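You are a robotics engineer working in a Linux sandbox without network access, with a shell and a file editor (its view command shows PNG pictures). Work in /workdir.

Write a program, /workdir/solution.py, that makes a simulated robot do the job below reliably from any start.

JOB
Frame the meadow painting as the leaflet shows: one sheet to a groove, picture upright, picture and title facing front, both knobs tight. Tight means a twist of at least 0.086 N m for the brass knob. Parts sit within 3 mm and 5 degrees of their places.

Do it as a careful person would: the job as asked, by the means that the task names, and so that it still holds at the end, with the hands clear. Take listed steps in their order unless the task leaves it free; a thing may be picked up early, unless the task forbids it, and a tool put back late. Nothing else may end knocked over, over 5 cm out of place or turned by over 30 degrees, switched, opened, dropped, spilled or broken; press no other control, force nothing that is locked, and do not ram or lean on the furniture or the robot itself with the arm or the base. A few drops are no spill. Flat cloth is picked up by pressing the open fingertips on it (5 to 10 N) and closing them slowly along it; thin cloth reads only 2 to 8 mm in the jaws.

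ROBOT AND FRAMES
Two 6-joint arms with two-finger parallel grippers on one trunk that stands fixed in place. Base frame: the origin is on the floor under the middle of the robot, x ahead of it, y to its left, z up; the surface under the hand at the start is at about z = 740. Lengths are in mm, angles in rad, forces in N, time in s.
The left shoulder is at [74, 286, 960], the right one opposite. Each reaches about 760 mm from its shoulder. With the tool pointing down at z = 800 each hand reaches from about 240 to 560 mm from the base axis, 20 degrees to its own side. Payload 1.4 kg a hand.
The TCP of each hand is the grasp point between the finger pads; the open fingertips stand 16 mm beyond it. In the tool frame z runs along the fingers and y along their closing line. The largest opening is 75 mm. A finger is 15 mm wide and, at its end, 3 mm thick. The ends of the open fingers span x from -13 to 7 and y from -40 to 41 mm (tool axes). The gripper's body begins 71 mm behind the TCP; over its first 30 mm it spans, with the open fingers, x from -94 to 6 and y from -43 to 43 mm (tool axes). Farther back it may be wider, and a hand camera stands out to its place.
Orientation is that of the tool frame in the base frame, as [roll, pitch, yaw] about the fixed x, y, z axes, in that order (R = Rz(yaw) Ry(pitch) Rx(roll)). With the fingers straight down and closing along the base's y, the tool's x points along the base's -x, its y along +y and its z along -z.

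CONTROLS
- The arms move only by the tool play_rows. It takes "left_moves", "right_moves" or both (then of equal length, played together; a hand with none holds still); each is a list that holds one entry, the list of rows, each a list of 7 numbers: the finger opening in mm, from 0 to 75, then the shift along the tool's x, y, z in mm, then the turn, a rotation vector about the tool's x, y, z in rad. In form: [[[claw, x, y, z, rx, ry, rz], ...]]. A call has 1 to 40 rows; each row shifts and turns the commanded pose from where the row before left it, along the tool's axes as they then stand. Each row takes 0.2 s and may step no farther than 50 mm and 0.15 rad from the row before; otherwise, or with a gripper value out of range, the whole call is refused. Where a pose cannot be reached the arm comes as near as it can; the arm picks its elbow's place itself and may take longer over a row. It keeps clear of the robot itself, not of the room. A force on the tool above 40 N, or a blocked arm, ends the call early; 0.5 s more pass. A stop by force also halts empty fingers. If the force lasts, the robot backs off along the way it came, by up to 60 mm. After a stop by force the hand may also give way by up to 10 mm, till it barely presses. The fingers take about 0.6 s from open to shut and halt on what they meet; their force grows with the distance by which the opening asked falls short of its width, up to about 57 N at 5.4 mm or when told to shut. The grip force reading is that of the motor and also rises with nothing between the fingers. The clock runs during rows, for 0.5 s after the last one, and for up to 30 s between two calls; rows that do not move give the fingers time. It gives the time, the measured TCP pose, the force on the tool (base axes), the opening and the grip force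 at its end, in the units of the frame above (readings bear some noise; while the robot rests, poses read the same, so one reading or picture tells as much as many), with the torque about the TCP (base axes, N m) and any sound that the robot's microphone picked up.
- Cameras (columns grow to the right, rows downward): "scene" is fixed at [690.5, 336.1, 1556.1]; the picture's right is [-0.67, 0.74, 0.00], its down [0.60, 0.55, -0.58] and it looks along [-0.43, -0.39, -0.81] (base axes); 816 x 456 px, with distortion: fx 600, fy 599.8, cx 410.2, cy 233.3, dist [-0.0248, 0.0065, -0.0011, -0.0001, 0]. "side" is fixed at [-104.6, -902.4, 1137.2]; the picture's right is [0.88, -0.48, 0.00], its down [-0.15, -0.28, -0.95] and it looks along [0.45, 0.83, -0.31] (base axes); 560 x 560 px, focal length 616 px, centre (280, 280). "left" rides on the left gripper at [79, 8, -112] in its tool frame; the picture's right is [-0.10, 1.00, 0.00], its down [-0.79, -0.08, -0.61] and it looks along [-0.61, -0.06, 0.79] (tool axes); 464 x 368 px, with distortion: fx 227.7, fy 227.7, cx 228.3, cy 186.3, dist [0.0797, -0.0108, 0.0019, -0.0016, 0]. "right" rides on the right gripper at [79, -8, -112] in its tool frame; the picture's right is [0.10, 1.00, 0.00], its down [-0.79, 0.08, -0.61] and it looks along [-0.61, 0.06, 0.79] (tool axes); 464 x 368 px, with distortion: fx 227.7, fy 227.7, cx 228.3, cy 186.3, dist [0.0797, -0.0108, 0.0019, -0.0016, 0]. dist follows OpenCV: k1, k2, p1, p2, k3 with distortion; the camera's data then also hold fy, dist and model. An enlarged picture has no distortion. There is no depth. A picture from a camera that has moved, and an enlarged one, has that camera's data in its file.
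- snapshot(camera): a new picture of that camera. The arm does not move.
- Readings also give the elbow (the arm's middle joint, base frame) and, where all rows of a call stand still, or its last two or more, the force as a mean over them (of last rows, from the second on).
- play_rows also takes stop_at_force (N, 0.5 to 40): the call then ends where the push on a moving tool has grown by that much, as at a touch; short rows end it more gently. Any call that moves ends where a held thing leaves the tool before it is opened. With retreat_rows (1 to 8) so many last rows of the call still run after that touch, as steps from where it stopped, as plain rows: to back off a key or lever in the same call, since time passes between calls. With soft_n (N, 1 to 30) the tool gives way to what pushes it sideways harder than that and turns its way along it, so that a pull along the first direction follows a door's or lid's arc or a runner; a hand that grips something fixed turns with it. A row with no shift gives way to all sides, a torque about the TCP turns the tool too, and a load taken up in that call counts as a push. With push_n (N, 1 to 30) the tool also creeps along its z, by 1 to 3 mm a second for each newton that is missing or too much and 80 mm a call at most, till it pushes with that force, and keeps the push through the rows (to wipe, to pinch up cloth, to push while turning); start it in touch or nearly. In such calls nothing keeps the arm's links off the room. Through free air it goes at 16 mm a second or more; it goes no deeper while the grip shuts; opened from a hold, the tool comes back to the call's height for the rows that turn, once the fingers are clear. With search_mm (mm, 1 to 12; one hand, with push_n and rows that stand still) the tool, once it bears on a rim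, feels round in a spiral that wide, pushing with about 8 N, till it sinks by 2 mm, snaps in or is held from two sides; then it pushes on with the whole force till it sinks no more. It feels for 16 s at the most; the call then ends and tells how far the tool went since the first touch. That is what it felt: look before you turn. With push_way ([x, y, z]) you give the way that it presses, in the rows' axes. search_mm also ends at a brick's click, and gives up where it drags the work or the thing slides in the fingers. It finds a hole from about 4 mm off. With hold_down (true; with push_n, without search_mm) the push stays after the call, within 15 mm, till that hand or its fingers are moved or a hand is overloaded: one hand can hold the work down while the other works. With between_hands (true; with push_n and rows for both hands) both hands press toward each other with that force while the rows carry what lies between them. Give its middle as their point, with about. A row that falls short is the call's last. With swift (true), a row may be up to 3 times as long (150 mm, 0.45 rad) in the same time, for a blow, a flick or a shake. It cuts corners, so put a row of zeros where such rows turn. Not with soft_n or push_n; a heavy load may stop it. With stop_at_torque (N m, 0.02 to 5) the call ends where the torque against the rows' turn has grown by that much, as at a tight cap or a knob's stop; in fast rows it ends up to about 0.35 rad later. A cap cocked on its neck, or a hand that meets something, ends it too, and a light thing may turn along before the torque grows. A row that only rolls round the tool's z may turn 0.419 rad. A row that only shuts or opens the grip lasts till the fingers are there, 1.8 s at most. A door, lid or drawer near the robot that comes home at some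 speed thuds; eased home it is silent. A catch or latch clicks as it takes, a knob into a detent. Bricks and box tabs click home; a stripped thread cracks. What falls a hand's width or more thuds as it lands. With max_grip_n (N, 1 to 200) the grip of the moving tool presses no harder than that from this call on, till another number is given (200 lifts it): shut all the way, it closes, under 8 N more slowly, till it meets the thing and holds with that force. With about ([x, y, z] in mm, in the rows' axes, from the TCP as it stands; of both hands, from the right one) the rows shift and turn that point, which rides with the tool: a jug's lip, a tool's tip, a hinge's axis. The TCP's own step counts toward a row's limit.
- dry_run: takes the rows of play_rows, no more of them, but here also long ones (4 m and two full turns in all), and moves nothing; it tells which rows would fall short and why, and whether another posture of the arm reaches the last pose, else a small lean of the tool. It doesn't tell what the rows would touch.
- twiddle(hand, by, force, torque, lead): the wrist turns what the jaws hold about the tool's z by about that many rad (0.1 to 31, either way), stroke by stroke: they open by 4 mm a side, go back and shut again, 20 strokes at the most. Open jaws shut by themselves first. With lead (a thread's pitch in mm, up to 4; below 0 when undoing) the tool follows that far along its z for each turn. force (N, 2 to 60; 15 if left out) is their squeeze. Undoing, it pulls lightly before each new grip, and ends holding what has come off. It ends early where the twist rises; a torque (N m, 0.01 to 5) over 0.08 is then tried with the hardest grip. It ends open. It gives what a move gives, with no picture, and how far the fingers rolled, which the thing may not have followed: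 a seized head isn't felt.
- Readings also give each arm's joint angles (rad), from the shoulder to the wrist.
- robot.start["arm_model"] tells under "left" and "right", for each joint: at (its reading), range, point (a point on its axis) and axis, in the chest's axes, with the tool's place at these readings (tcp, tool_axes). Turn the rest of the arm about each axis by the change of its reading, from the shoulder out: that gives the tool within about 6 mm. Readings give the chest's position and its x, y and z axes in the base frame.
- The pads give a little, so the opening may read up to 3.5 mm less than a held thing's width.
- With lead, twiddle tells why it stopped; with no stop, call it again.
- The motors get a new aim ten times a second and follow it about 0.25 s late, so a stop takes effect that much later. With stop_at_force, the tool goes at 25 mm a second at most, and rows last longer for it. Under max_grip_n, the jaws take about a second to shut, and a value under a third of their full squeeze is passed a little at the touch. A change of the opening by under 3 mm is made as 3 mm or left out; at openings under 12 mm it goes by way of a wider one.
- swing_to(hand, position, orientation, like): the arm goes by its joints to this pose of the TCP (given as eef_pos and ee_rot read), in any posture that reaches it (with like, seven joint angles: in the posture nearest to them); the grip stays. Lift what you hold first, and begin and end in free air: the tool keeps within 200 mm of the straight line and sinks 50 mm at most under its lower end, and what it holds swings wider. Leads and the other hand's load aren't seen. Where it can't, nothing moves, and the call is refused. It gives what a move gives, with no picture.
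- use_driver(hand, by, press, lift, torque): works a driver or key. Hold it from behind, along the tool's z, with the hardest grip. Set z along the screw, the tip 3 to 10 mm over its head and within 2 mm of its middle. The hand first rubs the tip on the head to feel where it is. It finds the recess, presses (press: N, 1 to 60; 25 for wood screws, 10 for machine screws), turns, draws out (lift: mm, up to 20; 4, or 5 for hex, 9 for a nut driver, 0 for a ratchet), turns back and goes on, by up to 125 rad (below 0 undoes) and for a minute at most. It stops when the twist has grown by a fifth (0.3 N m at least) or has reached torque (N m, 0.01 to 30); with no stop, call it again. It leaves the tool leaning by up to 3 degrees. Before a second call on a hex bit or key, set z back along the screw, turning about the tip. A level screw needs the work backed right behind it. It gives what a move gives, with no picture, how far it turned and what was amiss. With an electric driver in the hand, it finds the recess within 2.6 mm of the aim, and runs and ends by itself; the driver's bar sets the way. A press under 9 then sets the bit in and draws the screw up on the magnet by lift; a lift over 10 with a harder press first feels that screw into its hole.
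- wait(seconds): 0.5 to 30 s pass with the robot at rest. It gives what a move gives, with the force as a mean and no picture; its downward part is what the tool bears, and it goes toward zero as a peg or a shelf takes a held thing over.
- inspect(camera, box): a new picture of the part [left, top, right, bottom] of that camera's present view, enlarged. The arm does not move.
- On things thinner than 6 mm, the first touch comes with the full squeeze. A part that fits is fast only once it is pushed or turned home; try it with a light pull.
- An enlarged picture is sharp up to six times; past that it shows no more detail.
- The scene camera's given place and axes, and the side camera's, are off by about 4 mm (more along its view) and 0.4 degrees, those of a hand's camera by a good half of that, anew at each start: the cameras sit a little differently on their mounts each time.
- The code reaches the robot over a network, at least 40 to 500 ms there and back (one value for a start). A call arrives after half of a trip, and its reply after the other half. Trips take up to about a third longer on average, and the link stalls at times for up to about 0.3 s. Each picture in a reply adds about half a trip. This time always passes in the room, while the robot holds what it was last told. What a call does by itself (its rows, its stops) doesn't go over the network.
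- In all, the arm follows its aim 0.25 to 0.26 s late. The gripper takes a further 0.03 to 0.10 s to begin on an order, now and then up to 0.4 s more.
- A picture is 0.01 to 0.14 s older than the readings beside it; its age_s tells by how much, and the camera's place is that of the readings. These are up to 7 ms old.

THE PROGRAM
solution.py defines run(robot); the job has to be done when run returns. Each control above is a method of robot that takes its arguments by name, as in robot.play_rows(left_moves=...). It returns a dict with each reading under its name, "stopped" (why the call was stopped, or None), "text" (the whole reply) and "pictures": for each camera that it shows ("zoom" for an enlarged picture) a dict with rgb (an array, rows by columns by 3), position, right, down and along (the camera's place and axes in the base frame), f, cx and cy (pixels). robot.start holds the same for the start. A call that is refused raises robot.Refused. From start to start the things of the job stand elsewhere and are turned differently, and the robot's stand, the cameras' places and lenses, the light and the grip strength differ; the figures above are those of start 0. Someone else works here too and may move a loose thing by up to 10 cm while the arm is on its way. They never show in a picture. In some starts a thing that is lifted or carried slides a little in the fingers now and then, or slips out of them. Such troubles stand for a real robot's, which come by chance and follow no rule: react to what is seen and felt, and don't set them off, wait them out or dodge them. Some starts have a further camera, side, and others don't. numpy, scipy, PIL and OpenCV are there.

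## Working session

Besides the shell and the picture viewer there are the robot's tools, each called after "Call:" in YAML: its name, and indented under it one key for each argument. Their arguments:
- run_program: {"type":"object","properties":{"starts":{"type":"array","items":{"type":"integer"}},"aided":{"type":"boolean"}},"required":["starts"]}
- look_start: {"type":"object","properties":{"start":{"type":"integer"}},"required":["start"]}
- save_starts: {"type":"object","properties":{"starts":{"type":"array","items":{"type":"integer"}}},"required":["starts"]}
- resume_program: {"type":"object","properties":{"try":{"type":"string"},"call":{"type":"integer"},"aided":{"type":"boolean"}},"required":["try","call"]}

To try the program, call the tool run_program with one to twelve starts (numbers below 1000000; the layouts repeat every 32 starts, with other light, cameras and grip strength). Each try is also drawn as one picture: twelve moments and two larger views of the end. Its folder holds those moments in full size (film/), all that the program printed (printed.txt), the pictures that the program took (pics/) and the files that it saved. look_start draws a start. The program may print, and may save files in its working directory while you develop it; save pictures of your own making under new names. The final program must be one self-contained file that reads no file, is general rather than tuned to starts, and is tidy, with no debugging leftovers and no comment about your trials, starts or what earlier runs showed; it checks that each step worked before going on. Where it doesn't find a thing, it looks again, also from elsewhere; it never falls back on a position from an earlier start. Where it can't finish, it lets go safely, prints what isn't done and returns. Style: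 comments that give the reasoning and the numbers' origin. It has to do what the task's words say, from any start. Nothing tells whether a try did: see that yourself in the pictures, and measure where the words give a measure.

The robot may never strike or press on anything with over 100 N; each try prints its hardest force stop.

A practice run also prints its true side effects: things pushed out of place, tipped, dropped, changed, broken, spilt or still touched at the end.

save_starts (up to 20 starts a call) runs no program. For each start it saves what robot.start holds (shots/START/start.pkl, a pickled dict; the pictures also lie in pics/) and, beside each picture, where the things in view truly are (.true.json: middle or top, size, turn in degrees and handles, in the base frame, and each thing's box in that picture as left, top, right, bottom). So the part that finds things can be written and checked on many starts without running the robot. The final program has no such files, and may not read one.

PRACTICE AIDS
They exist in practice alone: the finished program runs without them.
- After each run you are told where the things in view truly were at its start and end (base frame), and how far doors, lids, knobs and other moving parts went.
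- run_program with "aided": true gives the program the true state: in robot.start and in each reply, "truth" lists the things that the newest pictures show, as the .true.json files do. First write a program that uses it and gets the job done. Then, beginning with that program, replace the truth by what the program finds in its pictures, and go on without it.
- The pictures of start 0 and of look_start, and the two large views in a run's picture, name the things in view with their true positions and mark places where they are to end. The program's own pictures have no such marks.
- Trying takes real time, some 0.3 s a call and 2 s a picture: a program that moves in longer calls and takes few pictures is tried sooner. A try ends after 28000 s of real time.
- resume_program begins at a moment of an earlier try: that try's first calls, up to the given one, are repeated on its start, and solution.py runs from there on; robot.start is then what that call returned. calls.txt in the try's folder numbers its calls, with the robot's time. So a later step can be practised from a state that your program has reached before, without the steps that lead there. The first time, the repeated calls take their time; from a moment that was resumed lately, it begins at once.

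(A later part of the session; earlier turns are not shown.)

```bash
cd /workdir && cat dev/src/h_find.py dev/src/e_grasps.py
```

```text
# ---------------------------------------------------------------------------
# Finding the things
# ---------------------------------------------------------------------------

TILE = 125.0  # half the width of a patch that is searched at a time; more than anyone moves a thing
TILES = [np.array([x, y, TABLE_Z]) for y in range(-575, 576, 230) for x in (290, 520)]  # all that the hands reach


def square(middle, reach):
    return middle + reach * np.array([(x, y, 0) for x in (-1, 0, 1) for y in (-1, 0, 1)])


def around(points, reach):
    return np.concatenate([points + corner for corner in itertools.product((-reach, reach), repeat=3)])


def footprint(name, pose):
    return cv2.convexHull(carry(pose, SHAPES[name].corners)[:, :2].astype(np.float32))


class Seeker(Worker):

    def __init__(self, robot):
        super().__init__(robot)
        self.refuted = {name: [] for name in SHAPES}  # where each thing was sought in vain
        self.first = {}  # the tone of each fixed camera's first clear view

    def explore(self):
        """Find the large things roughly, and by them the flaws of the arms."""
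        for name, (base, pose) in STORED.items():
            self.put(name, pose, base)
        for arm in self.arms.values():
            self.park(arm)
        pictures = {camera: self.picture(camera) for camera in self.fixed}
        self.first = {camera: picture.tone.round().astype(np.uint8) for camera, picture in pictures.items()}
        self.spot(pictures, RAW_FIXED)
        # What the fixed cameras do not show well, the hands' cameras seek from high up.
        for _, x, y in itertools.product(range(3), (680, 430), (0, 280, -330)):
            hand = self.unexplored() and self.free_watch(square((x, y, 880), 200), anew=True)
            if hand:
                self.spot({hand: self.aligned(hand, RAW_HAND)}, RAW_HAND / 2)
        if self.unexplored():
            raise Trouble(f"the {self.unexplored()[0]} is nowhere to be seen")
        if not any(self.survey() for _ in range(3)):
            raise Trouble("the hands' cameras do not recognise the bench")

    def spot(self, pictures, doubt):
        """Put those large things on the bench that these pictures show nearly whole."""
        for name in self.unexplored():
            guesses, fits = np.concatenate([self.guesses(name, middle + 60 * X, TILE) for middle in TILES]), []
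            for rival in scan(pictures.values(), self.assembly(name), guesses, 14, 3):
                self.put(name, rival.astype(float))
                views = [self.view(camera, picture, self.family(name), [picture.pose, camera + " picture"])
                         for camera, picture in pictures.items()]
                fit = self.attempt(views, {name: lying(10, 3), **{view.camera[1]: doubt for view in views}}).solve()
                # A few edges of a thing that is mostly out of the picture or hidden would fit in many places.
                share = max(picture.shows(carry(inv(picture.pose) @ fit[name], BEADS[name])).mean() for picture in pictures.values())
                fits += [fit] * bool(share > 0.7 and sum(fit.count.values()) > 55 and self.room_for(name, fit[name])
                                     and fit.support(*fit.bodies) > (0.7 if name in FAINT else 0.8))
                del self.holder[name]
            if fits:
                self.put(name, max(fits, key=lambda fit: fit.support(*fit.bodies) - 0.02 * fit.z @ fit.z)[name])

    def aligned(self, camera, doubt):
        """A new picture whose pose is set right by the large things that are known."""
        picture = self.picture(camera)
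        names = [name for base in LARGE if base in self.holder for name in self.family(base)]
        if names:
            view = self.view(camera, picture, names, [picture.pose, "picture"])
            picture.pose = rigid(picture.pose @ self.attempt([view], {"picture": doubt}).solve()["picture"])
        return picture

    def assembly(self, name):
        """A thing with all that stands on it, as one body."""
        if not self.things(name):
            return SHAPES[name]
        whole = Shape().join(SHAPES[name], np.eye(4))
        for part in self.things(name):
            whole = whole if part == "clear pane" else whole.join(SHAPES[part], self.poses[part])
        return whole

    def berths(self, name):
        """The places that are made for a part, each as holder and pose."""
        found = [("foot", SEATS[name])] + [STORED.get(name) or SLOTS[name]]
        found += [(holder, pose @ FLIP) for holder, pose in found if name not in SHEETS + KNOBS]
        return [(holder, pose) for holder, pose in found if holder in self.holder]

    def guesses(self, name, middle, reach):
        """Poses in which a thing may lie within reach of that place, 14 mm apart for a large one and else 5 mm."""
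        if name in LARGE:
            # These stand upright and face the robot, more or less.
            step, lying_poses, turns = 14, shift(z=LARGE[name] - TABLE_Z)[None], np.arange(-42, 43, 6)
        else:
            step, lying_poses, turns = 5, rests(SHAPES[name]), np.arange(0, 360, 10)
        offsets = np.arange(-reach, reach + 1, step)
        spots = np.array([(middle[0] + x, middle[1] + y, TABLE_Z) for x in offsets for y in offsets])
        for base in [base for base in ("board", "foot", "rack") if base in self.holder and name not in LARGE]:
            spots[SHAPES[base].gap(carry(inv(self.pose(base)), spots + 5 * Z)) < 0, 2] = LARGE[base]
        poses = np.tile((frame(rot(turns[:, None] * DEG * Z))[:, None] @ lying_poses).astype(np.float32), (len(spots), 1, 1, 1, 1))
        poses[..., :3, 3] += spots[:, None, None]
        berths = [] if name in LARGE else [self.pose(holder) @ pose for holder, pose in self.berths(name)]
        near = [pose for pose in berths if np.abs(pose[:2, 3] - middle[:2]).max() < reach + 20]
        return np.r_[poses.reshape(-1, 4, 4), np.reshape(near, (-1, 4, 4)).astype(np.float32)]

    def overview(self):
        """Clear the fixed cameras' view and set their poses right; for each, where nothing has come since the start."""
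        for arm in self.arms.values():
            self.park(arm)
        views, unchanged = [], {}
        for camera in self.fixed:
            picture = self.aligned(camera, RAW_FIXED)
            self.lenses[camera].pose, unchanged[camera] = picture.pose, picture.unchanged(self.first[camera])
            views.append(self.view(camera, picture, ["slab"], [picture.pose]))
        # All places count from the arms' joints, and these sit up to 15 mm off on their slab.
        self.poses["slab"] = Fit({**self.all_poses(), "slab": np.eye(4)}, {"slab": lying(8, 0.3)}, views).solve()["slab"]
        return unchanged

    def free_watch(self, points, anew=False):
        """Take the nearer free hand to where its camera shows most of the points; that hand, or None.

        With `anew`, a view that differs from the present one is preferred.
        """
        target, poses = points.mean(axis=0), self.all_poses()

        def cost(lens):
            sight, old = (unit(target - each.pose[:3, 3]) for each in (lens, self.lens(arm.hand)))
            hidden = ~lens.shows(carry(inv(lens.pose), points) * (1.1, 1.1, 1))
            for shape, chain in self.view(arm.hand, lens, [], [lens.pose]).screens:
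                to_body = inv(place(poses, chain))
                hidden |= shape.hides(carry(to_body, points), carry(to_body, lens.pose[:3, 3]))
            # Steep views show no heights, flat ones no holes.
            return 4 * hidden.mean() + 2 * abs(sight[2] + 0.7) - anew * min(2 * np.linalg.norm(sight - old), 1)

        for arm in sorted(self.arms.values(), key=lambda arm: np.linalg.norm(arm.points[0] - target)):
            if not self.things(arm.hand) and (self.watch(arm, target, cost)
                                              or self.park(self.other(arm)) and self.watch(arm, target, cost)):
                return arm.hand
        return None

    def suspects(self, name, middle, by_hand, masks):
        """Likeness and pose of the best matches in one patch, as the fixed cameras show it or a hand's camera."""
        shape, patch = self.assembly(name), square(middle, TILE)
        cameras = [self.free_watch(patch)] if by_hand else self.fixed
        pictures = []
        for camera in cameras:
            if camera and self.lens(camera).shows(carry(inv(self.lens(camera).pose), patch)).any():
                pictures.append(self.picture(camera, square(middle, TILE + shape.bound.radii)))
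                self.explain(pictures[-1])
                if camera in masks:
                    pictures[-1].pass_over(masks[camera], self.lenses[camera])
        found = scan(pictures, shape, self.guesses(name, middle, TILE), 14 if name in LARGE else 5, 6) if pictures else []
        # Among the many edges of the floor or a hand anything fits somehow, but no better than it does beside.
        beside = frame(np.tile(np.eye(3), (9, 1, 1)), square(np.zeros(3), 22))
        values = [np.mean([likeness(picture, shape, beside @ pose, 1) for picture in pictures], axis=0) for pose in found]
        return [(value[4] - np.median(value), pose) for value, pose in zip(values, found) if self.room_for(name, pose)]

    def explain(self, picture):
        """Strike out the edges of the things that are not sought, and all that is printed on them."""
        names = [name for name in self.known() if not self.lost & set(self.chain(name))]
        view = View(picture, [picture.pose], {name: (SHAPES[name], self.chain(name)) for name in names})
        if names:
            view.trace(self.poses, 2)
            picture.explained[tuple(picture.pixels(view.seen).round().astype(int).T[::-1])] = 1
        for name in {*SHEETS, "leaflet"} & {*names}:
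            corners = carry(inv(picture.pose) @ self.pose(name), SHAPES[name].corners)
            if corners[:, 2].min() > 30:
                cv2.fillConvexPoly(picture.explained, cv2.convexHull(picture.pixels(corners).astype(np.int32)), 1)
        picture.explained = cv2.dilate(picture.explained, np.ones((5, 5)))

    def room_for(self, name, pose):
        """Whether a thing at that pose would be outside of all others, but for its tenon and its very surface."""
        if name in LARGE:
            others = [footprint(base, self.pose(base)) for base in LARGE if base != name and base in self.holder]
            # Two of these may seem to overlap by 10 mm along a whole side.
            return all(cv2.intersectConvexConvex(footprint(name, pose), other)[0] < 2000 for other in others)
        beads = BEADS[name][BEADS[name][:, 2] >= 0]
        core = carry(pose, 0.7 * beads + 0.3 * beads.mean(axis=0))
        gaps = [SHAPES[thing].gap(carry(inv(self.pose(thing)), core)) for thing in self.known() if name not in self.chain(thing)]
        return np.mean(np.min(gaps, axis=0) < -0.5) < 0.2

    def identify(self, name, pose, views):
        """The best fit of a thing about that pose to these views."""
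        def fitted(rival):
            self.put(name, rival.astype(float))
            return self.attempt(views, {name: lying(4, 2) if name in LARGE else spread(3, 5)}).solve(name)

        def best(fits):
            return max(fits, key=lambda fit: (self.room_for(name, fit[name]), fit.evidence()))

        shape, pictures = self.assembly(name), [view.picture for view in views]
        if name in LARGE:
            return best(map(fitted, [pose, *scan(pictures, shape, self.guesses(name, pose[:3, 3], 20), 14, 3)]))
        middle = carry(pose, shape.centroid)
        rivals = [pose, *scan(pictures, shape, self.guesses(name, middle, 20), 4)]
        if name in KNOBS:
            # A knob is round: it never lies aslant, and the turn about its axis is ours to choose. Its y is to point up.
            return best(fitted(rival @ turn(Z, np.arctan2(-rival[2, 0], rival[2, 1]) / DEG)) for rival in rivals)
        fit = best(map(fitted, rivals + scan(pictures, shape, tumbles(shape, middle), 6, tumbled=True)))
        # Which way round a part lies shows only in its small edges, so its half turns are tried in full.
        flips = [shift(*shape.centroid) @ turn(axis, 180) @ shift(*-shape.centroid) for axis in (X, Y, Z)]
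        return best([fit] + [fitted(fit[name] @ flip) for flip in flips if name not in SHEETS])

    def confirm(self, name, pose, again=True):
        """Look closely at a suspect from two sides. If it is there, it is put on the bench in the pose that fits best."""
        shape, views = self.assembly(name), []
        focus = carry(pose, shape.corners)
        self.put(name, pose.astype(float))
        for anew in (False, True):
            hand = self.free_watch(focus[::len(focus) // 24 + 1], anew)
            if hand is None:
                return False
            picture = self.picture(hand, around(focus, 25))
            views.append(self.view(hand, picture, self.family(name), [picture.pose, f"picture {len(views)}"]))
        fit = self.identify(name, pose, views)
        if again and fit.sees(*fit.bodies) and np.linalg.norm(carry(fit[name], shape.centroid) - carry(pose, shape.centroid)) > 20:
            return self.confirm(name, fit[name], again=False)  # some of it may be out of these pictures
        # A long part fits along the table's edge but for its ends, so edges in all directions have to be found.
        there = fit.sees(*fit.bodies) and self.room_for(name, fit[name]) and (name in FAINT or fit.least_support(name) > 0.52)
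        self.put(name, fit[name] if there else pose)
        if there:
            self.lost.remove(name)
            self.berth(name)
        return there

    def berth(self, name):
        """Count a part to the thing in whose slot or on whose spot it was found. In the frame it may be wedged aslant."""
        for holder, berth in [] if name in LARGE else self.berths(name):
            far, angle = apart(self.pose(holder) @ berth, self.pose(name))
            leeway = 3 if holder == "foot" and name in PRESSES else 1
            if far < 6 * leeway and (angle < 7 * leeway or name in KNOBS):
                self.put(name, inv(self.pose(holder)) @ self.pose(name), holder)

    def slide(self, name):
        """The doubt about a held part: flat pads let it slide along them and turn about their closing line."""
        hold = inv(self.poses[name])
        turns, zero = hold[:3, :3], np.zeros((3, 3))
        adjoint = np.block([[turns, np.cross(np.eye(3), hold[:3, 3]) @ turns], [zero, turns]])
        return adjoint @ spread((1.5, 0.4, 1.5), (0.3, 1.3, 0.4))

    def locate_held(self, name):
        """Find a part anew that has slid or turned far in the fingers."""
        hand, held, corners = self.holder[name], self.poses[name], carry(self.pose(name), SHAPES[name].corners)
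        cameras = [hand, *self.fixed, self.free_watch(corners[::len(corners) // 24 + 1], anew=True)]
        views = [self.view(camera, self.picture(camera, around(corners, 40)), [name]) for camera in cameras if camera]
        fits = []
        for angle in range(-40, 41, 10):  # a fit only finds turns of up to 15 degrees
            self.poses[name] = shift(z=9) @ turn(Y, angle) @ shift(z=-9) @ held
            fits.append(self.attempt(views, {name: 6 * self.slide(name), hand: HAND_DOUBT}).solve(name))
        self.poses[name] = held
        self.believe(max(fits, key=Fit.score))
        self.lost.remove(name)

    def locate(self, name):
        """Make sure of a thing's pose. If it is not where it was, seek it nearby and then everywhere."""
        self.lost.add(name)
        if self.holder.get(name) in HANDS:
            return self.locate_held(name)
        nearby = [np.array([*self.pose(name)[:2, 3], TABLE_Z])] if name in self.holder else []
        if nearby and self.confirm(name, self.pose(name)):
            return
        for by_hand, middles in itertools.product((False, True), (nearby, TILES)):
            unchanged = self.overview() if middles and not by_hand else {}
            # A part that has left its place is first sought only where something new has turned up.
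            masks = unchanged if nearby and name not in LARGE and len(self.refuted[name]) < 16 else {}
            found = [(value, pose, carry(pose, SHAPES[name].centroid))
                     for middle in middles for value, pose in self.suspects(name, middle, by_hand, masks)]
            for _ in range(4):
                if found:
                    # A place that was looked at in vain gives way to others, but it may be tried again later.
                    _, pose, spot = max(found, key=lambda suspect: suspect[0] - 0.05 * sum(
                        np.linalg.norm(suspect[2] - old) < 30 for old in self.refuted[name]))
                    if self.confirm(name, pose):
                        return
                    self.refuted[name].append(spot)
                    found = [suspect for suspect in found if np.linalg.norm(suspect[2] - spot) > 30]
        raise Trouble(f"the {name} is nowhere to be seen")


# ---------------------------------------------------------------------------
# How each part may be held, and where it belongs
# ---------------------------------------------------------------------------

class Grasps:
    """Poses of the tool in a part's frame, with the width between the pads and a cost for being awkward."""

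    def __init__(self, tools=(), widths=(), costs=(), fits=()):
        self.tools, self.widths = np.reshape(tools, (-1, 4, 4)), np.reshape(widths, -1)
        self.costs, self.fits = np.reshape(costs, -1), np.reshape(fits, -1).astype(bool)

    def __getitem__(self, pick):
        return Grasps(self.tools[pick], self.widths[pick], self.costs[pick], self.fits[pick])

    def add(self, spots, closing, width, tilts, toward=-Z, cost=0.0, fits=True):
        """The fingertips reach as far as the spots. Flat pads let the tool tilt only about their closing line.

        `fits` tells whether the part can be put in its place from such a hold, or only be carried.
        """
        for spot, sign, tilt in itertools.product(np.array(spots, float), (1, -1), tilts):
            along = rot(closing * tilt * DEG) @ toward
            axes = np.c_[np.cross(sign * closing, along), sign * closing, along]
            pad, tips = axes @ (-2, 0, 9), np.array([(-6, 0, 16), (6, 0, 16)]) @ axes.T
            tool = frame(axes, spot - pad + toward * (pad @ toward - (tips @ toward).max()))
            self.tools, self.widths = np.r_[self.tools, [tool]], np.r_[self.widths, width]
            self.costs = np.r_[self.costs, cost + abs(tilt) / 60 + np.linalg.norm(spot[:2]) / 100]
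            self.fits = np.r_[self.fits, fits]
        return self


TILTS = range(-60, 61, 10)
SHEET_HOLD = 14.0  # so deep the fingers reach over a sheet's upper edge


def post_grasps():
    grasps = Grasps()
    for closing, width, across in ((X, 32, Y), (Y, 20, X)):
        grasps.add([(0, 3, POST_HEIGHT - 26)], closing, width, TILTS, cost=0.3 * closing[1])
        for side, z in itertools.product((-1, 1), (50, 70, 90, 110, 130)):
            grasps.add([(0, 3, z) + 9 * side * across], closing, width, range(-45, 46, 15), side * across, cost=1.0)
        # If it has fallen beside something, the fingers may only reach 8 mm down its sides.
        for side, z in itertools.product((-1, 1), (20, 60, 100, 140)):
            spot = (0, 3, z) + (8 - (52 - width) / 2) * side * across
            grasps.add([spot], closing, width, (-30, 0, 30), side * across, cost=3, fits=False)
    return grasps


def rail_grasps():
    grasps = Grasps().add([(0, y, 7) for y in (-25, 0, 25)], X, 32, range(-40, 41, 10))
    for side in (-1, 1):
        # For a rail on its side: from that side, at an end, where the tenon is not in the way.
        grasps.add([(3 * side, y, 10) for y in (-43, 43)], Z, 20, range(-45, 46, 15), -side * X, fits=False)
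        # Askew, by two edges, for a rail that lies out of an upright hand's reach.
        askew = rot(side * 15 * DEG * Y)
        grasps.add([(0, y, 6) for y in (-25, 25)], askew @ X, 34.5, range(-40, 41, 20), askew @ -Z, cost=2, fits=False)
    return grasps.add([(0, y, 16) for y in (-43, 43)], X, 32, range(-45, 46, 15), Z, fits=False)


def top_grasps():
    grasps = Grasps().add([(0, y, 4) for y in (-45, -22, 0, 22, 45)], X, 32, TILTS)
    for toward, closing, width, depth in ((X, Z, 20, 6), (-X, Z, 20, 6), (Z, X, 32, 6)):
        grasps.add([(0, y, 10) + depth * toward for y in (-45, 45)], closing, width, range(-45, 46, 15), toward, fits=False)
    return grasps


def title_grasps():
    # By its ends; tilted away from the plate's side, the hand would stand in the frame.
    grasps = Grasps().add([(0, 0, 2.5)], Y, 68, range(-70, -34, 5))
    grasps.add([(1, 0, 1)], Y, 68, range(-30, 61, 15), fits=False)
    # Lying on its back, or on its plate.
    grasps.add([(-3, 0, 2.5)], Y, 68, range(-70, -44, 5), cost=0.5).add([(5, 0, 6.5)], Y, 68, range(-60, 61, 15), X, fits=False)
    grasps.add([(-2, 0, 6.5)], Y, 68, range(-60, 61, 15), rot(120 * DEG * Y) @ -Z, fits=False)
    # Across, where there is no room at its ends. Only the strip below the plate is parallel to the back.
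    grasps.add([(0, y, -3) for y in (-22, 0, 22)], X, 16, range(-60, 61, 15), cost=2, fits=False)
    return grasps.add([(5.5, y, 4) for y in (-12, 12)], Z, 24, range(-60, 61, 15), X, cost=2, fits=False)


def knob_grasps():
    grasps = Grasps()
    for angle in range(0, 180, 20):
        grasps.add([(0, 0, 2)], rot(Z * angle * DEG) @ X, 18, range(-40, 41, 10))
    # For a knob on its side, the fingertips go just past its axis.
    return grasps.add([(0, -4.5, 7)], X, 18, range(-40, 71, 10), -Y, cost=1)


GRASPS = {
    # One finger goes into a mortise, the other round the foot's end.
    "foot": Grasps().add([(FRAME_X, side * 82.7, -6) for side in (-1, 1)], Y, 24.6, range(-40, 41, 10)),
    "bottom rail": rail_grasps(), "top rail": top_grasps(), "title block": title_grasps(),
    **dict.fromkeys(POSTS, post_grasps()), **dict.fromkeys(KNOBS, knob_grasps()),
    **dict.fromkeys(SHEETS, Grasps().add([(0, y, SHEET_HEIGHT - SHEET_HOLD) for y in (-42, -22, 0, 22, 42)], X, 2,
                                         range(-80, 81, 10)))}

# Holds for the other hand to keep a part by: the lower end of a tall one, and the middle of the title block.
RELAYS = {**dict.fromkeys(POSTS, Grasps().add([(0, 3, 12)], X, 32, range(-60, 61, 30), Z, fits=False)),
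          **dict.fromkeys(SHEETS, Grasps().add([(0, 0, SHEET_HOLD + 6)], X, 2, range(-60, 61, 30), Z, fits=False)),
          "title block": Grasps().add([(0, 0, -3)], X, 16, range(-30, 31, 15), fits=False)}
STROKE_HOLDS = [Grasps().add([(0, 0, 2)], X, 18, [tilt])[0] for tilt in sorted(range(-40, 41, 10), key=abs)]
SMALL = KNOBS + ["title block"]  # too small to be handed over to a grasp that fits them
TALL = POSTS + SHEETS  # they do not stand by themselves
BOARD_SPOTS = [(-62, 80, 0), (-50, 20, 0), (0, 30, 0), (-20, -40, 0)]  # on the board, clear of its slots

FLIP = turn(Z, 180)
TOP_Z = POST_HEIGHT + TOP_HEIGHT
# Each part's place in the foot's frame. The first upright and the first knob go to the right.
SEATS = {POSTS[0]: shift(FRAME_X, -POST_Y), POSTS[1]: shift(FRAME_X, POST_Y) @ FLIP, "bottom rail": shift(FRAME_X),
         **{name: shift(FRAME_X + (1.5 - k) * GROOVE_PITCH, 0, RAIL_FLOOR) for k, name in enumerate(SHEETS)},
         "top rail": shift(FRAME_X, 0, POST_HEIGHT),
         KNOBS[0]: shift(FRAME_X, -POST_Y, TOP_Z), KNOBS[1]: shift(FRAME_X, POST_Y, TOP_Z), "title block": shift(-29.7)}
# How far a part slides into its seat: the length of the tenon, the groove or the stud.
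DEPTHS = {**dict.fromkeys(POSTS, POST_TENON), **dict.fromkeys(SHEETS, POST_HEIGHT - RAIL_FLOOR), "bottom rail": RAIL_TENON,
          "top rail": STUD_HEIGHT, **dict.fromkeys(KNOBS, STUD_HEIGHT - TOP_HEIGHT), "title block": TITLE_TENON}

# The hand does not fit between the uprights, so it leans to the front with the bottom rail, which rolls over
# its front edge into the slot when it is let go.
RAIL_ROLL = 38.0

# The points that have to meet an opening, in the part's frame.
SPOTS = {**dict.fromkeys(POSTS, [(0, 0, -POST_TENON)]), **dict.fromkeys(KNOBS, [(0, 0, 0)]),
         **dict.fromkeys(SHEETS, [(0, y, 0) for y in span(0, SHEET_WIDTH)]), "title block": [(0, 0, -TITLE_TENON)],
         "top rail": [(0, -POST_Y, 0), (0, POST_Y, 0)], "bottom rail": [(0, y, 0) for y in span(0, RAIL_LENGTH)]}
# Where shut fingertips press home the parts that are let go early. Behind its middle, the press also rights the rail.
PRESSES = {"bottom rail": Grasps().add([(5, y, RAIL_FLOOR) for y in (-5, 5)], Y, 0, range(-60, -29, 5)),
           **dict.fromkeys(SHEETS, Grasps().add([(0, y, SHEET_HEIGHT) for y in (-20, 0, 20)], X, 0, TILTS)
                           .add([(0, 0, SHEET_HEIGHT)], Y, 0, range(-30, 31, 10)))}


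def ways(name):
    """Each way into a part's seat, as poses in the foot's frame: from where it waits to where the hand lets go."""
    seat = SEATS[name]
    # An upright can slide a long way in the fingers without falling out, so it waits higher up.
    above = shift(z=DEPTHS[name] + (32 if name in POSTS else 12)) @ seat
    if name in SHEETS:
        # The studs leave a sheet only 5 mm a side, so it waits in front of them. The fingers are thicker than the
        # gap to the next sheet, so they let go early, and the groove guides the sheet the rest of the way.
        return [np.array([shift(-30) @ above, above, shift(z=80) @ seat, shift(z=SHEET_HOLD + 2.5) @ seat])]
    if name in KNOBS:
        return [np.array([above, shift(z=THREAD) @ seat]) @ turn(Z, angle) for angle in range(0, 360, 40)]
    found = np.array([above, blend(above, seat, 0.5), seat])
    if name == "bottom rail":
        rolled = seat @ shift(-18.6, 0, 0.5) @ turn(Y, -RAIL_ROLL) @ shift(16)
        found = np.array([shift(-42, 0, 45) @ rolled, shift(z=45) @ rolled, rolled])
    return [found, found @ FLIP] if name.endswith("rail") else [found]


def stands(name):
    """The poses in which a part may be set down at the origin: upright, unless it is tall, or on a side."""
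    poses = [np.eye(4)] * (name not in POSTS)
    poses += [turn(X, 90)] * (name in POSTS + KNOBS) + [turn(Y, 90)] * (name in POSTS or name in SLOTS)
    return [shift(z=max(-carry(pose, SHAPES[name].corners)[:, 2].min(), 0)) @ pose for pose in poses]


def open_width(name, width):
    """The opening on the way to and from a part: 3 mm a side in the foot's mortise, else up to 7.

    A sheet may lean either way in the rack, by 5 mm at its top.
    """
    return np.minimum(width + (7 if name == "foot" else 30 if name in SHEETS else 14), 75)
```

```bash
cd /workdir && sed -n 1,290p dev/src/i_job.py
```

```text
# ---------------------------------------------------------------------------
# Taking, handing over and fitting the parts
# ---------------------------------------------------------------------------

AWAY = shift(z=-BACK_OFF)
# The play of the parts in the frame. An upright has 0.4 mm in its mortise, and tilts at a touch.
PLAY = {**dict.fromkeys(POSTS, spread((0.3, 0.3, 0.15), (0.6, 0.5, 1))), "bottom rail": spread(0.3, 0.2),
        "top rail": spread((1, 1, 0.3), (0.3, 0.5, 0.5))}
# How far from its seat a part may be when it has been let go.
LEEWAY = {**dict.fromkeys(SEATS, spread((1, 1, 1.5), 0.7)), "bottom rail": spread((1.5, 0.5, 1.5), (0.5, 6, 0.7)),
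          **dict.fromkeys(SHEETS, spread((0.4, 0.6, 4), (0.7, 0.2, 0.3)))}
TIGHT = 0.086  # N m
# On a knob the pads slip at 0.0055 N m for each newton of grip: the light grip gives 0.07 N m, the first firm one 0.2.
LIGHT_GRIP, FIRM_GRIPS = 12, [36] * 8 + [45] * 4 + [200] * 4


def vagueness(information):
    """The doubt in mm that this information leaves about some spots. Their height matters least."""
    return np.sqrt(np.einsum("sii,i->s", np.linalg.inv(information + np.eye(3) / 3 ** 2), [1, 1, 0.25]).mean())


class Fitter(Seeker):

    def __init__(self, robot):
        super().__init__(robot)
        self.tight = set()  # the knobs that have been tightened

    def hold(self, name):
        """The present hold on a part, as a list of one grasp."""
        return Grasps(inv(self.poses[name]), self.grasp[name].widths, 0, self.grasp[name].fits)

    def loose(self, name):
        """The doubts about a part that is not in a hand, and about what it stands on."""
        holder = self.holder[name]
        if holder is None:
            return {name: lying(2.5, 1) if name == "foot" else spread(2, 2)}
        if name in SHEETS:
            # The fingers set a sheet upright as they shut, so its lean does not matter.
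            return {holder: lying(2, 0.6)}
        return {name: PLAY[name] if name in POSTS else lying(2, 2), holder: lying(2, 0.6)}

    def take(self, arm, name, grasp):
        tool, width = grasp.tools[0], grasp.widths[0]
        start = self.pose(name) @ tool
        self.make_way(arm, [start @ AWAY, start, shift(z=LIFT) @ start])
        self.set_claw(arm, open_width(name, width))
        self.travel(arm, arm.solve(start @ AWAY)[0])
        holder, focus = self.holder[name], around(carry(self.pose(name), SHAPES[name].corners), 20)
        self.look([arm.hand], self.loose(name), focus, self.family(holder) if holder else ())
        self.close_on(arm, name, grasp)
        if name != "foot":
            arm.trail = [shift(z=LIFT) @ arm.pose(arm.goal)]
            self.glide(arm, *arm.trail, stride=5)

    def close_on(self, arm, name, grasp):
        target = self.pose(name) @ grasp.tools[0]
        self.settle(arm, target @ shift(z=-0.8 * BACK_OFF), 1.5, run_up=[target @ AWAY])
        self.settle(arm, target, 1.0, rounds=3)
        pose = self.pose(name)
        self.set_claw(arm, 0, max_grip_n=200)
        if not self.grips(arm, grasp):
            self.lost |= set() if self.holder[name] in HANDS else set(self.loose(name))
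            raise Trouble(f"the {arm.hand} hand missed the {name}")
        # The pads centre the part between them and turn its faces their way.
        tool = grasp.tools[0]
        off = untwist(inv(arm.pose()) @ pose @ tool) * (1, 0, 1, 0, 1, 0)
        face = Y if name in KNOBS else tool[:3, 1].round() @ tool[:3, :3]
        self.put(name, twist(off) @ shift(z=16) @ frame(rot(np.cross(face, Y))) @ shift(z=-16) @ inv(tool), arm.hand)
        self.grasp[name], arm.trail = grasp, []

    def let_go(self, arm, name, holder, room=75):
        pose, width = self.pose(name), self.grasp[name].widths[0]
        self.set_claw(arm, min(open_width(name, width), width + room))
        self.put(name, pose if holder is None else inv(self.pose(holder)) @ pose, holder)
        self.back_off(arm)

    def back_off(self, arm):
        arm.trail, arm.ahead = [arm.pose(arm.goal) @ AWAY], []
        self.glide(arm, *arm.trail, stride=6)

    def hand_over(self, giver, name, grasp, pose):
        taker = self.other(giver)
        self.travel(giver, giver.solve(pose @ inv(self.poses[name]))[0])
        self.set_claw(taker, open_width(name, grasp.widths[0]))
        self.travel(taker, taker.solve(self.pose(name) @ grasp.tools[0] @ AWAY)[0])
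        self.look(HANDS, {name: self.slide(name), giver.hand: HAND_DOUBT})
        width = self.grasp[name].widths[0]
        self.close_on(taker, name, grasp)
        self.set_claw(giver, open_width(name, width))
        self.back_off(giver)

    # Fitting -----------------------------------------------------------------

    def site(self, name, side=0):
        """The foot's pose. For what goes on the uprights, it is turned and shifted as their tops are, or one side's."""
        foot, seat = self.pose("foot"), SEATS[name]
        if not seat[2, 3]:
            return foot
        side = np.sign(seat[1, 3]) or side
        tops = np.array([carry(self.poses[post], (0, 0, seat[2, 3] + DEPTHS[name])) for post in POSTS])
        middle, across = (1 - side, 1 + side) @ tops / 2, np.arctan2(*(tops[1] - tops[0])[:2]) / DEG
        return foot @ level(*middle[:2], 0, -across) @ shift(-FRAME_X, -side * POST_Y)

    def framework(self, name, doubt):
        """This doubt about a part, and the doubts about the foot and the other wooden parts on it."""
        for post in set(POSTS) & set(self.things("foot")):
            # Left alone an upright settles, so what was last seen of its tilt only counts in part.
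            self.poses[post] = blend(SEATS[post], self.poses[post], 0.6)
        others = [part for part in self.things("foot") if part in PLAY and part != name]
        return {name: doubt, "foot": lying(1.2, 0.4), **{part: PLAY[part] for part in others}}

    def measure(self, arm, name):
        """Fit the held part and the frame. The free hand looks from new sides till no direction is left in doubt."""
        observer, doubts = self.other(arm), self.framework(name, self.slide(name))
        spots, views, known, fit = carry(self.pose(name), SPOTS[name]), [], np.zeros((1, 3, 3)), None

        def promise(camera, lens):
            return self.view(camera, lens, list(doubts), [lens.pose]).insight(self.all_poses(), name, spots)

        def shoot(camera):
            picture = self.picture(camera, around(spots, 26))
            # The observer may move on, so each of its pictures has an error of its own.
            eye = [picture.pose, f"picture {len(views)}"] if camera == observer.hand else None
            views.append(self.view(camera, picture, list(doubts), eye))

        for camera in (arm.hand, observer.hand, *self.fixed):
            told = promise(camera, self.lens(camera))
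            if np.einsum("sii->s", told).max() > 3:  # a fifth of what a good view tells
                shoot(camera)
                known = known + told
        for _ in range(3):
            # Two good views that are 40 degrees apart leave 0.8 mm.
            if vagueness(known) > (0.55 if self.failures else 0.8) and self.watch(
                    observer, spots.mean(axis=0), lambda lens: 4 * vagueness(known + promise(observer.hand, lens)),
                    limit=4 * 0.85 * vagueness(known)):
                shoot(observer.hand)
            elif fit:
                break
            if not views:
                raise Trouble(f"no camera can see the {name}")
            fit = self.match(views, {**doubts, arm.hand: HAND_DOUBT})
            known = sum(view.insight(fit.poses(), name, spots, found=True) for view in views)
        self.believe(fit)

    def tools(self, name, poses, side=0):
        """The tool's poses at which the held part has these poses in the frame of its site."""
        return self.site(name, side) @ np.array(poses) @ inv(self.poses[name])

    def steer(self, arm, name, *poses, side=0, stride=2):
        self.glide(arm, *self.tools(name, poses, side), stride=stride)

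    def aim_at(self, arm, name, start, pose, point, side=0, check=None):
        """Come from the start and bring that point of the part to where it is at this pose, as the cameras see it."""
        onward, miss = unit(pose[:3, 3] - start[:3, 3]), np.inf
        for _ in range(4):
            first, last = self.tools(name, [start, pose], side)
            self.settle(arm, last, 0.7, carry(self.poses[name], point), [first])
            if np.linalg.norm(miss) < 2:  # so small a correction needs no new look
                return
            self.measure(arm, name)
            if check:
                check()
            miss = carry(inv(self.site(name, side)) @ self.pose(name), point) - carry(pose, point)
            if np.linalg.norm(np.cross(miss, onward)) < 0.8 and abs(miss @ onward) < 1.5:
                return

    def lag(self, arm, onward):
        """How far the hand stays short of where it was sent, along a direction in the foot's frame."""
        return (arm.pose(arm.goal) - arm.pose())[:3, 3] @ self.pose("foot")[:3, :3] @ onward

    def above(self, name):
        """Height of a part over its seat."""
        return (inv(self.pose("foot")) @ self.pose(name))[2, 3] - SEATS[name][2, 3]

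    def wiggle(self, arm, name, pose, radius):
        """Bear down with 3 N on a part that is stuck at this pose, and work it round in a circle."""
        # A command that simply lay deeper would push the part aside by more than half as much as down.
        strain = arm.strain(carry(self.poses[name], np.mean(SPOTS[name], axis=0)), -3 * Z)
        circle = [shift(*rot(k * Z) @ X * radius) @ pose for k in range(7)]
        self.glide(arm, *self.tools(name, [pose, *circle, pose]), stride=2, strain=strain)

    def insert(self, arm, name, way):
        """Lower a part with tenons or holes into its seat. Their tapers catch it from 1.7 mm off."""
        depth, seat = DEPTHS[name], shift(z=SEATS[name][2, 3] - way[-1][2, 3]) @ way[-1]

        def make_sure(engaged):
            # A part that is in after all would lift the frame, so it takes a look to say that it is not.
            if self.above(name) > depth - engaged:
                self.measure(arm, name)
            if self.above(name) > depth - engaged:
                raise Trouble(f"the {name} did not go in")

        self.steer(arm, name, shift(z=depth + 10) @ seat, stride=6)
        self.aim_at(arm, name, shift(z=depth + 10) @ seat, shift(z=depth + 3) @ seat, np.mean(SPOTS[name], axis=0))
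        self.steer(arm, name, shift(z=depth - 4.5) @ seat)
        if self.above(name) > depth - 2.5:
            self.wiggle(arm, name, shift(z=depth - 1.5) @ seat, 2.5)
        make_sure(1.7)
        if name not in KNOBS:
            self.steer(arm, name, shift(z=-2) @ seat, stride=2.5)
            if self.above(name) > 1:
                self.wiggle(arm, name, shift(z=-1) @ seat, 2)
            make_sure(4.5)  # from there on it cannot topple
        self.steer(arm, name, shift(z=-1) @ way[-1])

    def thread(self, arm, name, mouth, gate, width):
        """Get a part in between the uprights, where it has 1 mm of room a side at most.

        Tipped by 5 degrees, it goes in by one corner; that pushes its upright aside to make room for the other. At
        the pose `mouth` the part's leading edge lies along the y of the `gate`, and it goes on against the gate's z.
        """
        def tipped(side, out, height, degrees=5):
            corner = side * width / 2
            return gate @ shift(0, corner + side * out, height) @ turn(X, -degrees * side) @ shift(0, -corner) @ inv(gate) @ mouth

        def corner(side):
            return carry(inv(mouth) @ gate, (0, side * width / 2, 0))

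        def advance(pose, side):
            self.steer(arm, name, pose, side=side)
            if self.lag(arm, -gate[:3, 2]) > 3.8:  # friction alone makes up to 2 mm
                raise Trouble(f"a corner of the {name} met an upright")

        def check(side, depth):
            post = POSTS[side > 0]
            across, _, height = carry(inv(self.pose(post) @ inv(SEATS[post]) @ gate) @ self.pose(name), corner(side))
            if height > -depth or name in SHEETS and abs(across) > GROOVE_PITCH / 2:
                raise Trouble(f"a corner of the {name} missed its way")

        side = max((-1, 1), key=lambda side: arm.room(arm.solve(self.tools(name, [tipped(side, -2.5, 4)])))[0])
        self.steer(arm, name, tipped(side, 0, 12, 0), stride=10)
        self.aim_at(arm, name, tipped(side, -2.5, 11), tipped(side, -2.5, 4), corner(side), side)
        advance(tipped(side, -2.5, -4.5), side)
        self.aim_at(arm, name, tipped(side, 1.5, -3), tipped(side, 1.5, -6), corner(-side), -side, lambda: check(side, 2.5))
        advance(tipped(side, 1.5, -14.5), -side)
        self.steer(arm, name, tipped(side, 1, -20, 1))
        self.measure(arm, name)
        check(side, 10)
        check(-side, 10)

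    def fit_sheet(self, arm, name, way):
        mouth = shift(z=DEPTHS[name]) @ SEATS[name]
        self.thread(arm, name, mouth, mouth, SHEET_WIDTH)
        tips = carry(self.tools(name, way[-1]), [(-6, 0, 16), (6, 0, 16)])[:, 2].min()
        # However the sheet sits in the fingers, their tips stop just above the sheets that are in.
        end = shift(z=FOOT_Z + RAIL_FLOOR + SHEET_HEIGHT + 3.5 - tips) @ way[-1]
        self.steer(arm, name, shift(z=-30) @ mouth, end, stride=7)

    def fit_rail(self, arm, name, way):
        corners = carry(way[1], SHAPES[name].corners)
        lead = corners[corners[:, 0].argmax()]
        gate = shift(FRAME_X - 16, 0, lead[2]) @ turn(Y, -90)
        self.thread(arm, name, shift(FRAME_X - 16 - lead[0]) @ way[1], gate, RAIL_LENGTH)
        self.steer(arm, name, way[1], shift(z=12) @ way[-1], stride=3)
        self.aim_at(arm, name, shift(z=12) @ way[-1], shift(z=5) @ way[-1], (0, 0, -RAIL_TENON))
        self.steer(arm, name, shift(z=-1) @ way[-1])
        self.set_claw(arm, open_width(name, 32))
        # The front finger follows the rail up to where its front face belongs, which pushes the tenon into the slot.
        # Meanwhile the hand leans farther, or it would meet an upright and tip the frame.
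        tool = inv(self.pose("foot")) @ arm.pose()
        tip = min(carry(tool, [(0, side * arm.opening / 2, 16) for side in (-1, 1)]), key=lambda tip: tip[0])
        self.glide(arm, *(self.pose("foot") @ shift(x, tip[1], 7) @ turn(Y, -more) @ shift(*-tip) @ tool
                          for x, more in ((tip[0] + 2, 2), (FRAME_X - 14, 9))), stride=1.5)

    def fit_part(self, arm, name):
        way = ways(name)[self.fitting(arm, name, self.hold(name))[:, 0].argmax()]
        tools = self.tools(name, way)
        tools = np.r_[tools, tools[-1:] @ AWAY]
        self.make_way(arm, tools)
        self.travel(arm, arm.solve(tools[0])[0])
        arm.ahead = arm.solve(tools)
        self.measure(arm, name)
        (self.fit_sheet if name in SHEETS else self.fit_rail if name == "bottom rail" else self.insert)(arm, name, way)
        self.let_go(arm, name, "foot", 14)
        self.check(name)
        if name not in PRESSES and not self.seated(name):
            self.lost.add(name)  # it may be the wrong way round, which takes a closer look to tell
            raise Trouble(f"the {name} does not sit right")

    def check(self, name):
        """See how a part sits that should now be in its seat."""
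        self.poses[name] = shift(z=THREAD * (name in KNOBS)) @ SEATS[name]
        focus = around(carry(self.pose(name), SHAPES[name].corners), 12)
        self.look(self.lenses, self.framework(name, LEEWAY[name]), focus)

    def press(self, name):
        """Press a part home with shut fingertips: from 7 mm past its seat, the soft arm does so with about 4 N."""
        way = np.array([shift(z=z) @ SEATS[name] for z in (-7, 0, max(self.above(name), 0) + 10)])
```

```bash
cd /workdir && sed -n 291,543p dev/src/i_job.py; cat dev/src/z_run.py
```

```text
        ease, arm, push = self.choose(PRESSES[name], {arm: self.ease(arm, name, self.pose("foot") @ way[1:], PRESSES[name])
                                                      for arm in self.arms.values()})
        if ease <= 0:
            raise Trouble(f"no hand can press the {name} home")
        end, _, start = self.pose("foot") @ way @ push.tools[0]
        self.make_way(arm, [start @ AWAY, start, end])
        self.set_claw(arm, 0)
        self.travel(arm, arm.solve(start @ AWAY)[0])
        self.look([arm.hand], {"foot": lying(1.2, 0.4)}, beside=POSTS)
        end, _, start = self.pose("foot") @ way @ push.tools[0]
        self.settle(arm, start, 1)
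        self.glide(arm, end, stride=3)
        self.retreat(arm)
        self.set_claw(arm, 40)
        self.check(name)

    # The knobs ---------------------------------------------------------------

    def knob_gap(self, arm, name):
        """Look at a knob on its stud; how far it stands above the top rail."""
        doubts = {name: spread((0.3, 0.3, 1), (0.5, 0.5, 0)), "foot": lying(2, 0.7)}
        self.look([arm.hand], doubts, carry(self.pose(name), 3 * BEADS[name]), ["top rail"])
        return self.poses[name][2, 3] - self.poses["top rail"][2, 3] - TOP_HEIGHT

    def screw(self, name):
        """Run a knob down with a grip so light that it slips at the stop; then tighten it with a firmer one."""
        length, arm, grasp = self.stroke(name)
        if length < 40:
            raise Trouble(f"no hand can turn the {name}")
        wide = open_width(name, grasp.widths[0])

        def tool(degrees):
            # Toward the end the fingertips stay up, clear of the rail.
            spot = shift(*self.poses[name][:2, 3], max(self.poses[name][2, 3] - 0.5, TOP_Z + 2))
            return self.pose("foot") @ spot @ turn(Z, -degrees) @ grasp.tools[0]

        def swing(start, end):
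            self.glide(arm, *map(tool, np.linspace(start, end, int(abs(end - start) / 7) + 2)[1:]), rest=0)

        def centre():
            gap = self.knob_gap(arm, name)
            self.settle(arm, tool(0), 1.2)
            return gap

        def work(grip, ends):
            """Turn on to each of these angles with this grip, or with none; the mean torque read at them."""
            if grip:
                self.set_claw(arm, 0, max_grip_n=grip)
                if not self.grips(arm, grasp):
                    raise Trouble(f"the {arm.hand} hand missed the {name}")
            torques = []
            for start, end in zip((0, *ends), ends):
                swing(start, end)
                torques.append(self.reply[arm.hand + "_ft_torque"][2])
            self.set_claw(arm, wide)
            swing(ends[-1], 0)
            return np.mean(torques)

        self.make_way(arm, [tool(0) @ AWAY, *map(tool, range(0, length + 1, 30))])
        self.set_claw(arm, wide)
        self.travel(arm, arm.solve(tool(0) @ AWAY)[0])
        self.knob_gap(arm, name)
        self.settle(arm, tool(0) @ shift(z=-15), 1.2)
        self.settle(arm, tool(0), 1.2)
        gaps = [np.inf, centre()]
        # The gap is seen to about 0.4 mm, so a small one that no longer shrinks also means that the knob is down.
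        while gaps[-1] > 0.35 and not gaps[-2] - 0.25 < gaps[-1] < 1.2:
            if len(gaps) > 12:
                raise Trouble(f"the {name} does not run down")
            for _ in range(int(min(gaps[-1] + 0.2, 1.2) / PITCH * 360 / length) + 1):
                work(LIGHT_GRIP, [length])
            gaps.append(centre())
        # Short strokes, since this twist is nearly enough to turn the frame. The joints' friction is taken off it.
        ends, twists = range(7, 43, 7), [0.0]
        friction = work(0, ends)
        for grip in FIRM_GRIPS:
            twists.append(work(grip, ends) - friction)
            if min(twists[-2:]) > TIGHT + 0.03:
                self.tight.add(name)
                return self.back_off(arm)
            centre()
        raise Trouble(f"the {name} does not get tight")

    # Making ready ------------------------------------------------------------

    def foot_goal(self):
        """The place nearest to the handiest one that the foot can slide to, clear of all things."""
        foot, others = self.pose("foot"), [name for name in self.known() if self.holder[name] is None and name != "foot"]

        def room(poses):
            beads = carry(poses, BEADS["foot"])
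            return np.array([SHAPES[name].gap(carry(inv(self.pose(name)), beads)).min(axis=-1) for name in others])

        goals = [level(x, foot[1, 3] + y, FOOT_Z, angle)
                 for x in range(380, 560, 10) for y in range(-40, 41, 10) for angle in range(-12, 13, 4)]
        need = np.minimum(room(foot[None]) - 1, 14)  # it ends up to 6 mm from where it is sent
        for goal in sorted(goals, key=lambda goal: unhandy(goal) + apart(goal, foot)[0] / 200):
            if (room(np.array([blend(foot, goal, part) for part in (1, 0.8, 0.6, 0.4, 0.2)])) > need).all():
                return goal
        return foot

    def draw_foot(self):
        """Slide the foot to a handier place, lifted just enough to take most of its weight."""
        goal = self.foot_goal()
        if unhandy(self.pose("foot")) < max(unhandy(goal) + 0.5, 1):
            return
        way = [shift(z=2) @ blend(self.pose("foot"), goal, part) for part in (0, 0.25, 0.5, 0.75, 1)]
        eases = {arm: np.minimum(self.taking(arm, "foot"), self.ease(arm, "foot", way, GRASPS["foot"])) for arm in self.arms.values()}
        ease, arm, grasp = self.choose(GRASPS["foot"], eases)
        if ease <= 0:
            return
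        self.take(arm, "foot", grasp)
        hold = inv(self.poses["foot"])
        # Under the foot's weight the hand sags by about 6 mm, and friction holds it back by about as much.
        beyond = shift(*5 * unit(goal[:3, 3] - self.pose("foot")[:3, 3])) @ goal @ hold
        self.glide(arm, shift(z=10) @ arm.pose(arm.goal), shift(z=10) @ beyond, beyond, stride=4)
        self.leave_foot(arm)
        self.look([arm.hand], {"foot": lying(3, 2)})

    def leave_foot(self, arm):
        self.relax(arm)
        self.let_go(arm, "foot", None)
        self.put("foot", level(*self.pose("foot")[:2, 3], FOOT_Z, heading(self.pose("foot"))))

    def fetch_early(self, name):
        """Stand a part at a handier place if it could not be taken well once the frame is up."""
        if self.holder[name] not in HANDS:
            later = self.finished(name).first_hold(name)[0]
            if later > GOOD - 0.15:
                return
            plans = [(*self.stopover(name, arm, GRASPS[name], self.taking(arm, name)), arm) for arm in self.arms.values()]
            ease, hold, _, arm = max(plans, key=lambda plan: plan[0])
            if ease <= max(later, 0):
                return
            self.take(arm, name, hold)
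        arm = self.arms[self.holder[name]]
        ease, _, pose = self.stopover(name, arm, self.hold(name), np.ones(1))
        if ease <= 0:
            raise Trouble(f"there is no place for the {name}")
        self.set_down(arm, name, pose)

    def set_down(self, arm, name, pose):
        tool = pose @ inv(self.poses[name])
        self.make_way(arm, [shift(z=LIFT) @ tool, tool, tool @ AWAY])
        self.travel(arm, arm.solve(shift(z=LIFT) @ tool)[0])
        self.look([arm.hand], {name: self.slide(name)})
        tool = pose @ inv(self.poses[name])
        self.settle(arm, shift(z=5) @ tool, 1)
        self.glide(arm, shift(z=-1.5) @ tool, stride=2)
        self.let_go(arm, name, None)
        self.put(name, pose)
        self.locate(name)  # it may have toppled

    # The whole job -----------------------------------------------------------

    def seated(self, name):
        """Whether a part was last seen in its place; a knob may still be at the top of its thread."""
        if self.holder.get(name) != "foot" or name in self.lost:
            return False
        if name in KNOBS:
            return np.linalg.norm(self.poses[name][:3, 3] - SEATS[name][:3, 3]) < THREAD + 2
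        ways_round = [SEATS[name]] + [SEATS[name] @ FLIP] * name.endswith("rail")
        far, angle = np.min([apart(self.poses[name], way) for way in ways_round], axis=0)
        # The top rail goes along with the uprights' tilt.
        return far < (5 if name == "top rail" else 2.2) and abs(self.above(name)) < 2.2 and angle < 3.5

    def bring(self, name):
        """Get a part into its place, changing the grip on the way as often as it takes."""
        for _ in range(8):
            if self.seated(name):
                return self.screw(name) if name in KNOBS else None
            if self.holder[name] == "foot" and name in PRESSES:
                self.press(name)
            elif self.holder[name] not in HANDS:
                ease, arm, grasp = self.first_hold(name)
                if ease <= 0:
                    raise Trouble(f"there is no way to take the {name}")
                self.take(arm, name, grasp)
            else:
                self.pass_on(self.arms[self.holder[name]], name)
        raise Trouble(f"the {name} does not stay in its place")

    def pass_on(self, arm, name):
        """Fit a held part if that is easy from this hold, else hand it over or set it down."""
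        hold = self.hold(name)
        direct = self.fitting(arm, name, hold).max()
        plans = [(direct + 0.15, functools.partial(self.fit_part, arm, name))]
        for change, enough in self.changes(name, bool(hold.fits[0]) or name in SMALL):
            # Anything but a plain hand-over takes two more grips, so it has to be clearly needed.
            if max(ease for ease, _ in plans) < min(enough, GOOD - 0.15 * (change != self.meeting)):
                ease, _, *plan = change(name, arm, hold, np.ones(1))
                step = self.set_down if change == self.stopover else self.hand_over
                plans.append((ease, functools.partial(step, arm, name, *plan)))
        ease, step = max(plans, key=lambda plan: plan[0])
        if ease <= 0:
            raise Trouble(f"there is no way to fit the {name}")
        step()

    def withdraw(self, arm):
        """Back a hand out of whatever it was doing."""
        if "foot" in self.things(arm.hand):
            self.leave_foot(arm)
        for held in self.things(arm.hand):
            if arm.claw > 0:
                self.let_go(arm, held, None)
        self.retreat(arm)

    def persist(self, step, *arguments, tries=10):
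        """Do a step, once all things are found. After a mishap, get the hands clear and begin it anew."""
        for self.failures in range(tries):
            try:
                for arm in self.arms.values() if self.failures else ():
                    self.withdraw(arm)
                for name in SHAPES:  # the large things come first
                    if name in self.lost:
                        self.locate(name)
                return step(*arguments)
            except (Trouble, self.robot.Refused) as trouble:
                print(f"Trouble: {trouble}.")
        raise Trouble(f"{tries} tries at one step have failed")

    def work(self):
        self.explore()
        self.persist(self.draw_foot)
        self.persist(self.fetch_early, "title block")
        for name in SEATS:
            self.persist(self.bring, name)

    def undone(self):
        return [name for name in SEATS if not self.seated(name) or name in KNOBS and name not in self.tight]

    def put_away(self, arm, name):
        """Stand a held part back where it is kept, or else on any free spot."""
        hold = self.hold(name)
        free = [self.pose(holder) @ pose for holder, pose in self.berths(name) if holder != "foot"]
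        pose = next((pose for pose in free if self.taking(arm, name, pose, hold)[0] > 0 and self.room_for(name, pose)), None)
        pose = self.stopover(name, arm, hold, np.ones(1))[2] if pose is None else pose
        if pose is None:
            raise Trouble(f"there is no place for the {name}")
        self.set_down(arm, name, pose)

    def finish(self, arm):
        """Leave a hand empty and clear of everything."""
        self.withdraw(arm)
        for name in self.things(arm.hand):
            self.put_away(arm, name)
        self.park(arm)


def unhandy(foot):
    """How far a pose of the foot is from where both hands reach all of the frame; up to 1 is good enough."""
    x, y = foot[:2, 3]
    return max((432 - x) / 14, (x - 432) / 30) + max(abs(y) - 60, 0) / 150 + abs(heading(foot)) / 14


def run(robot):
    fitter = Fitter(robot)
    for stage in (fitter.work, *(functools.partial(fitter.finish, arm) for arm in fitter.arms.values())):
        try:
            stage()
        except (Trouble, robot.Refused) as trouble:
            print(f"Giving up: {trouble}.")
    print(f"Not done: {', '.join(fitter.undone())}." if fitter.undone() else "The painting is framed.")
```

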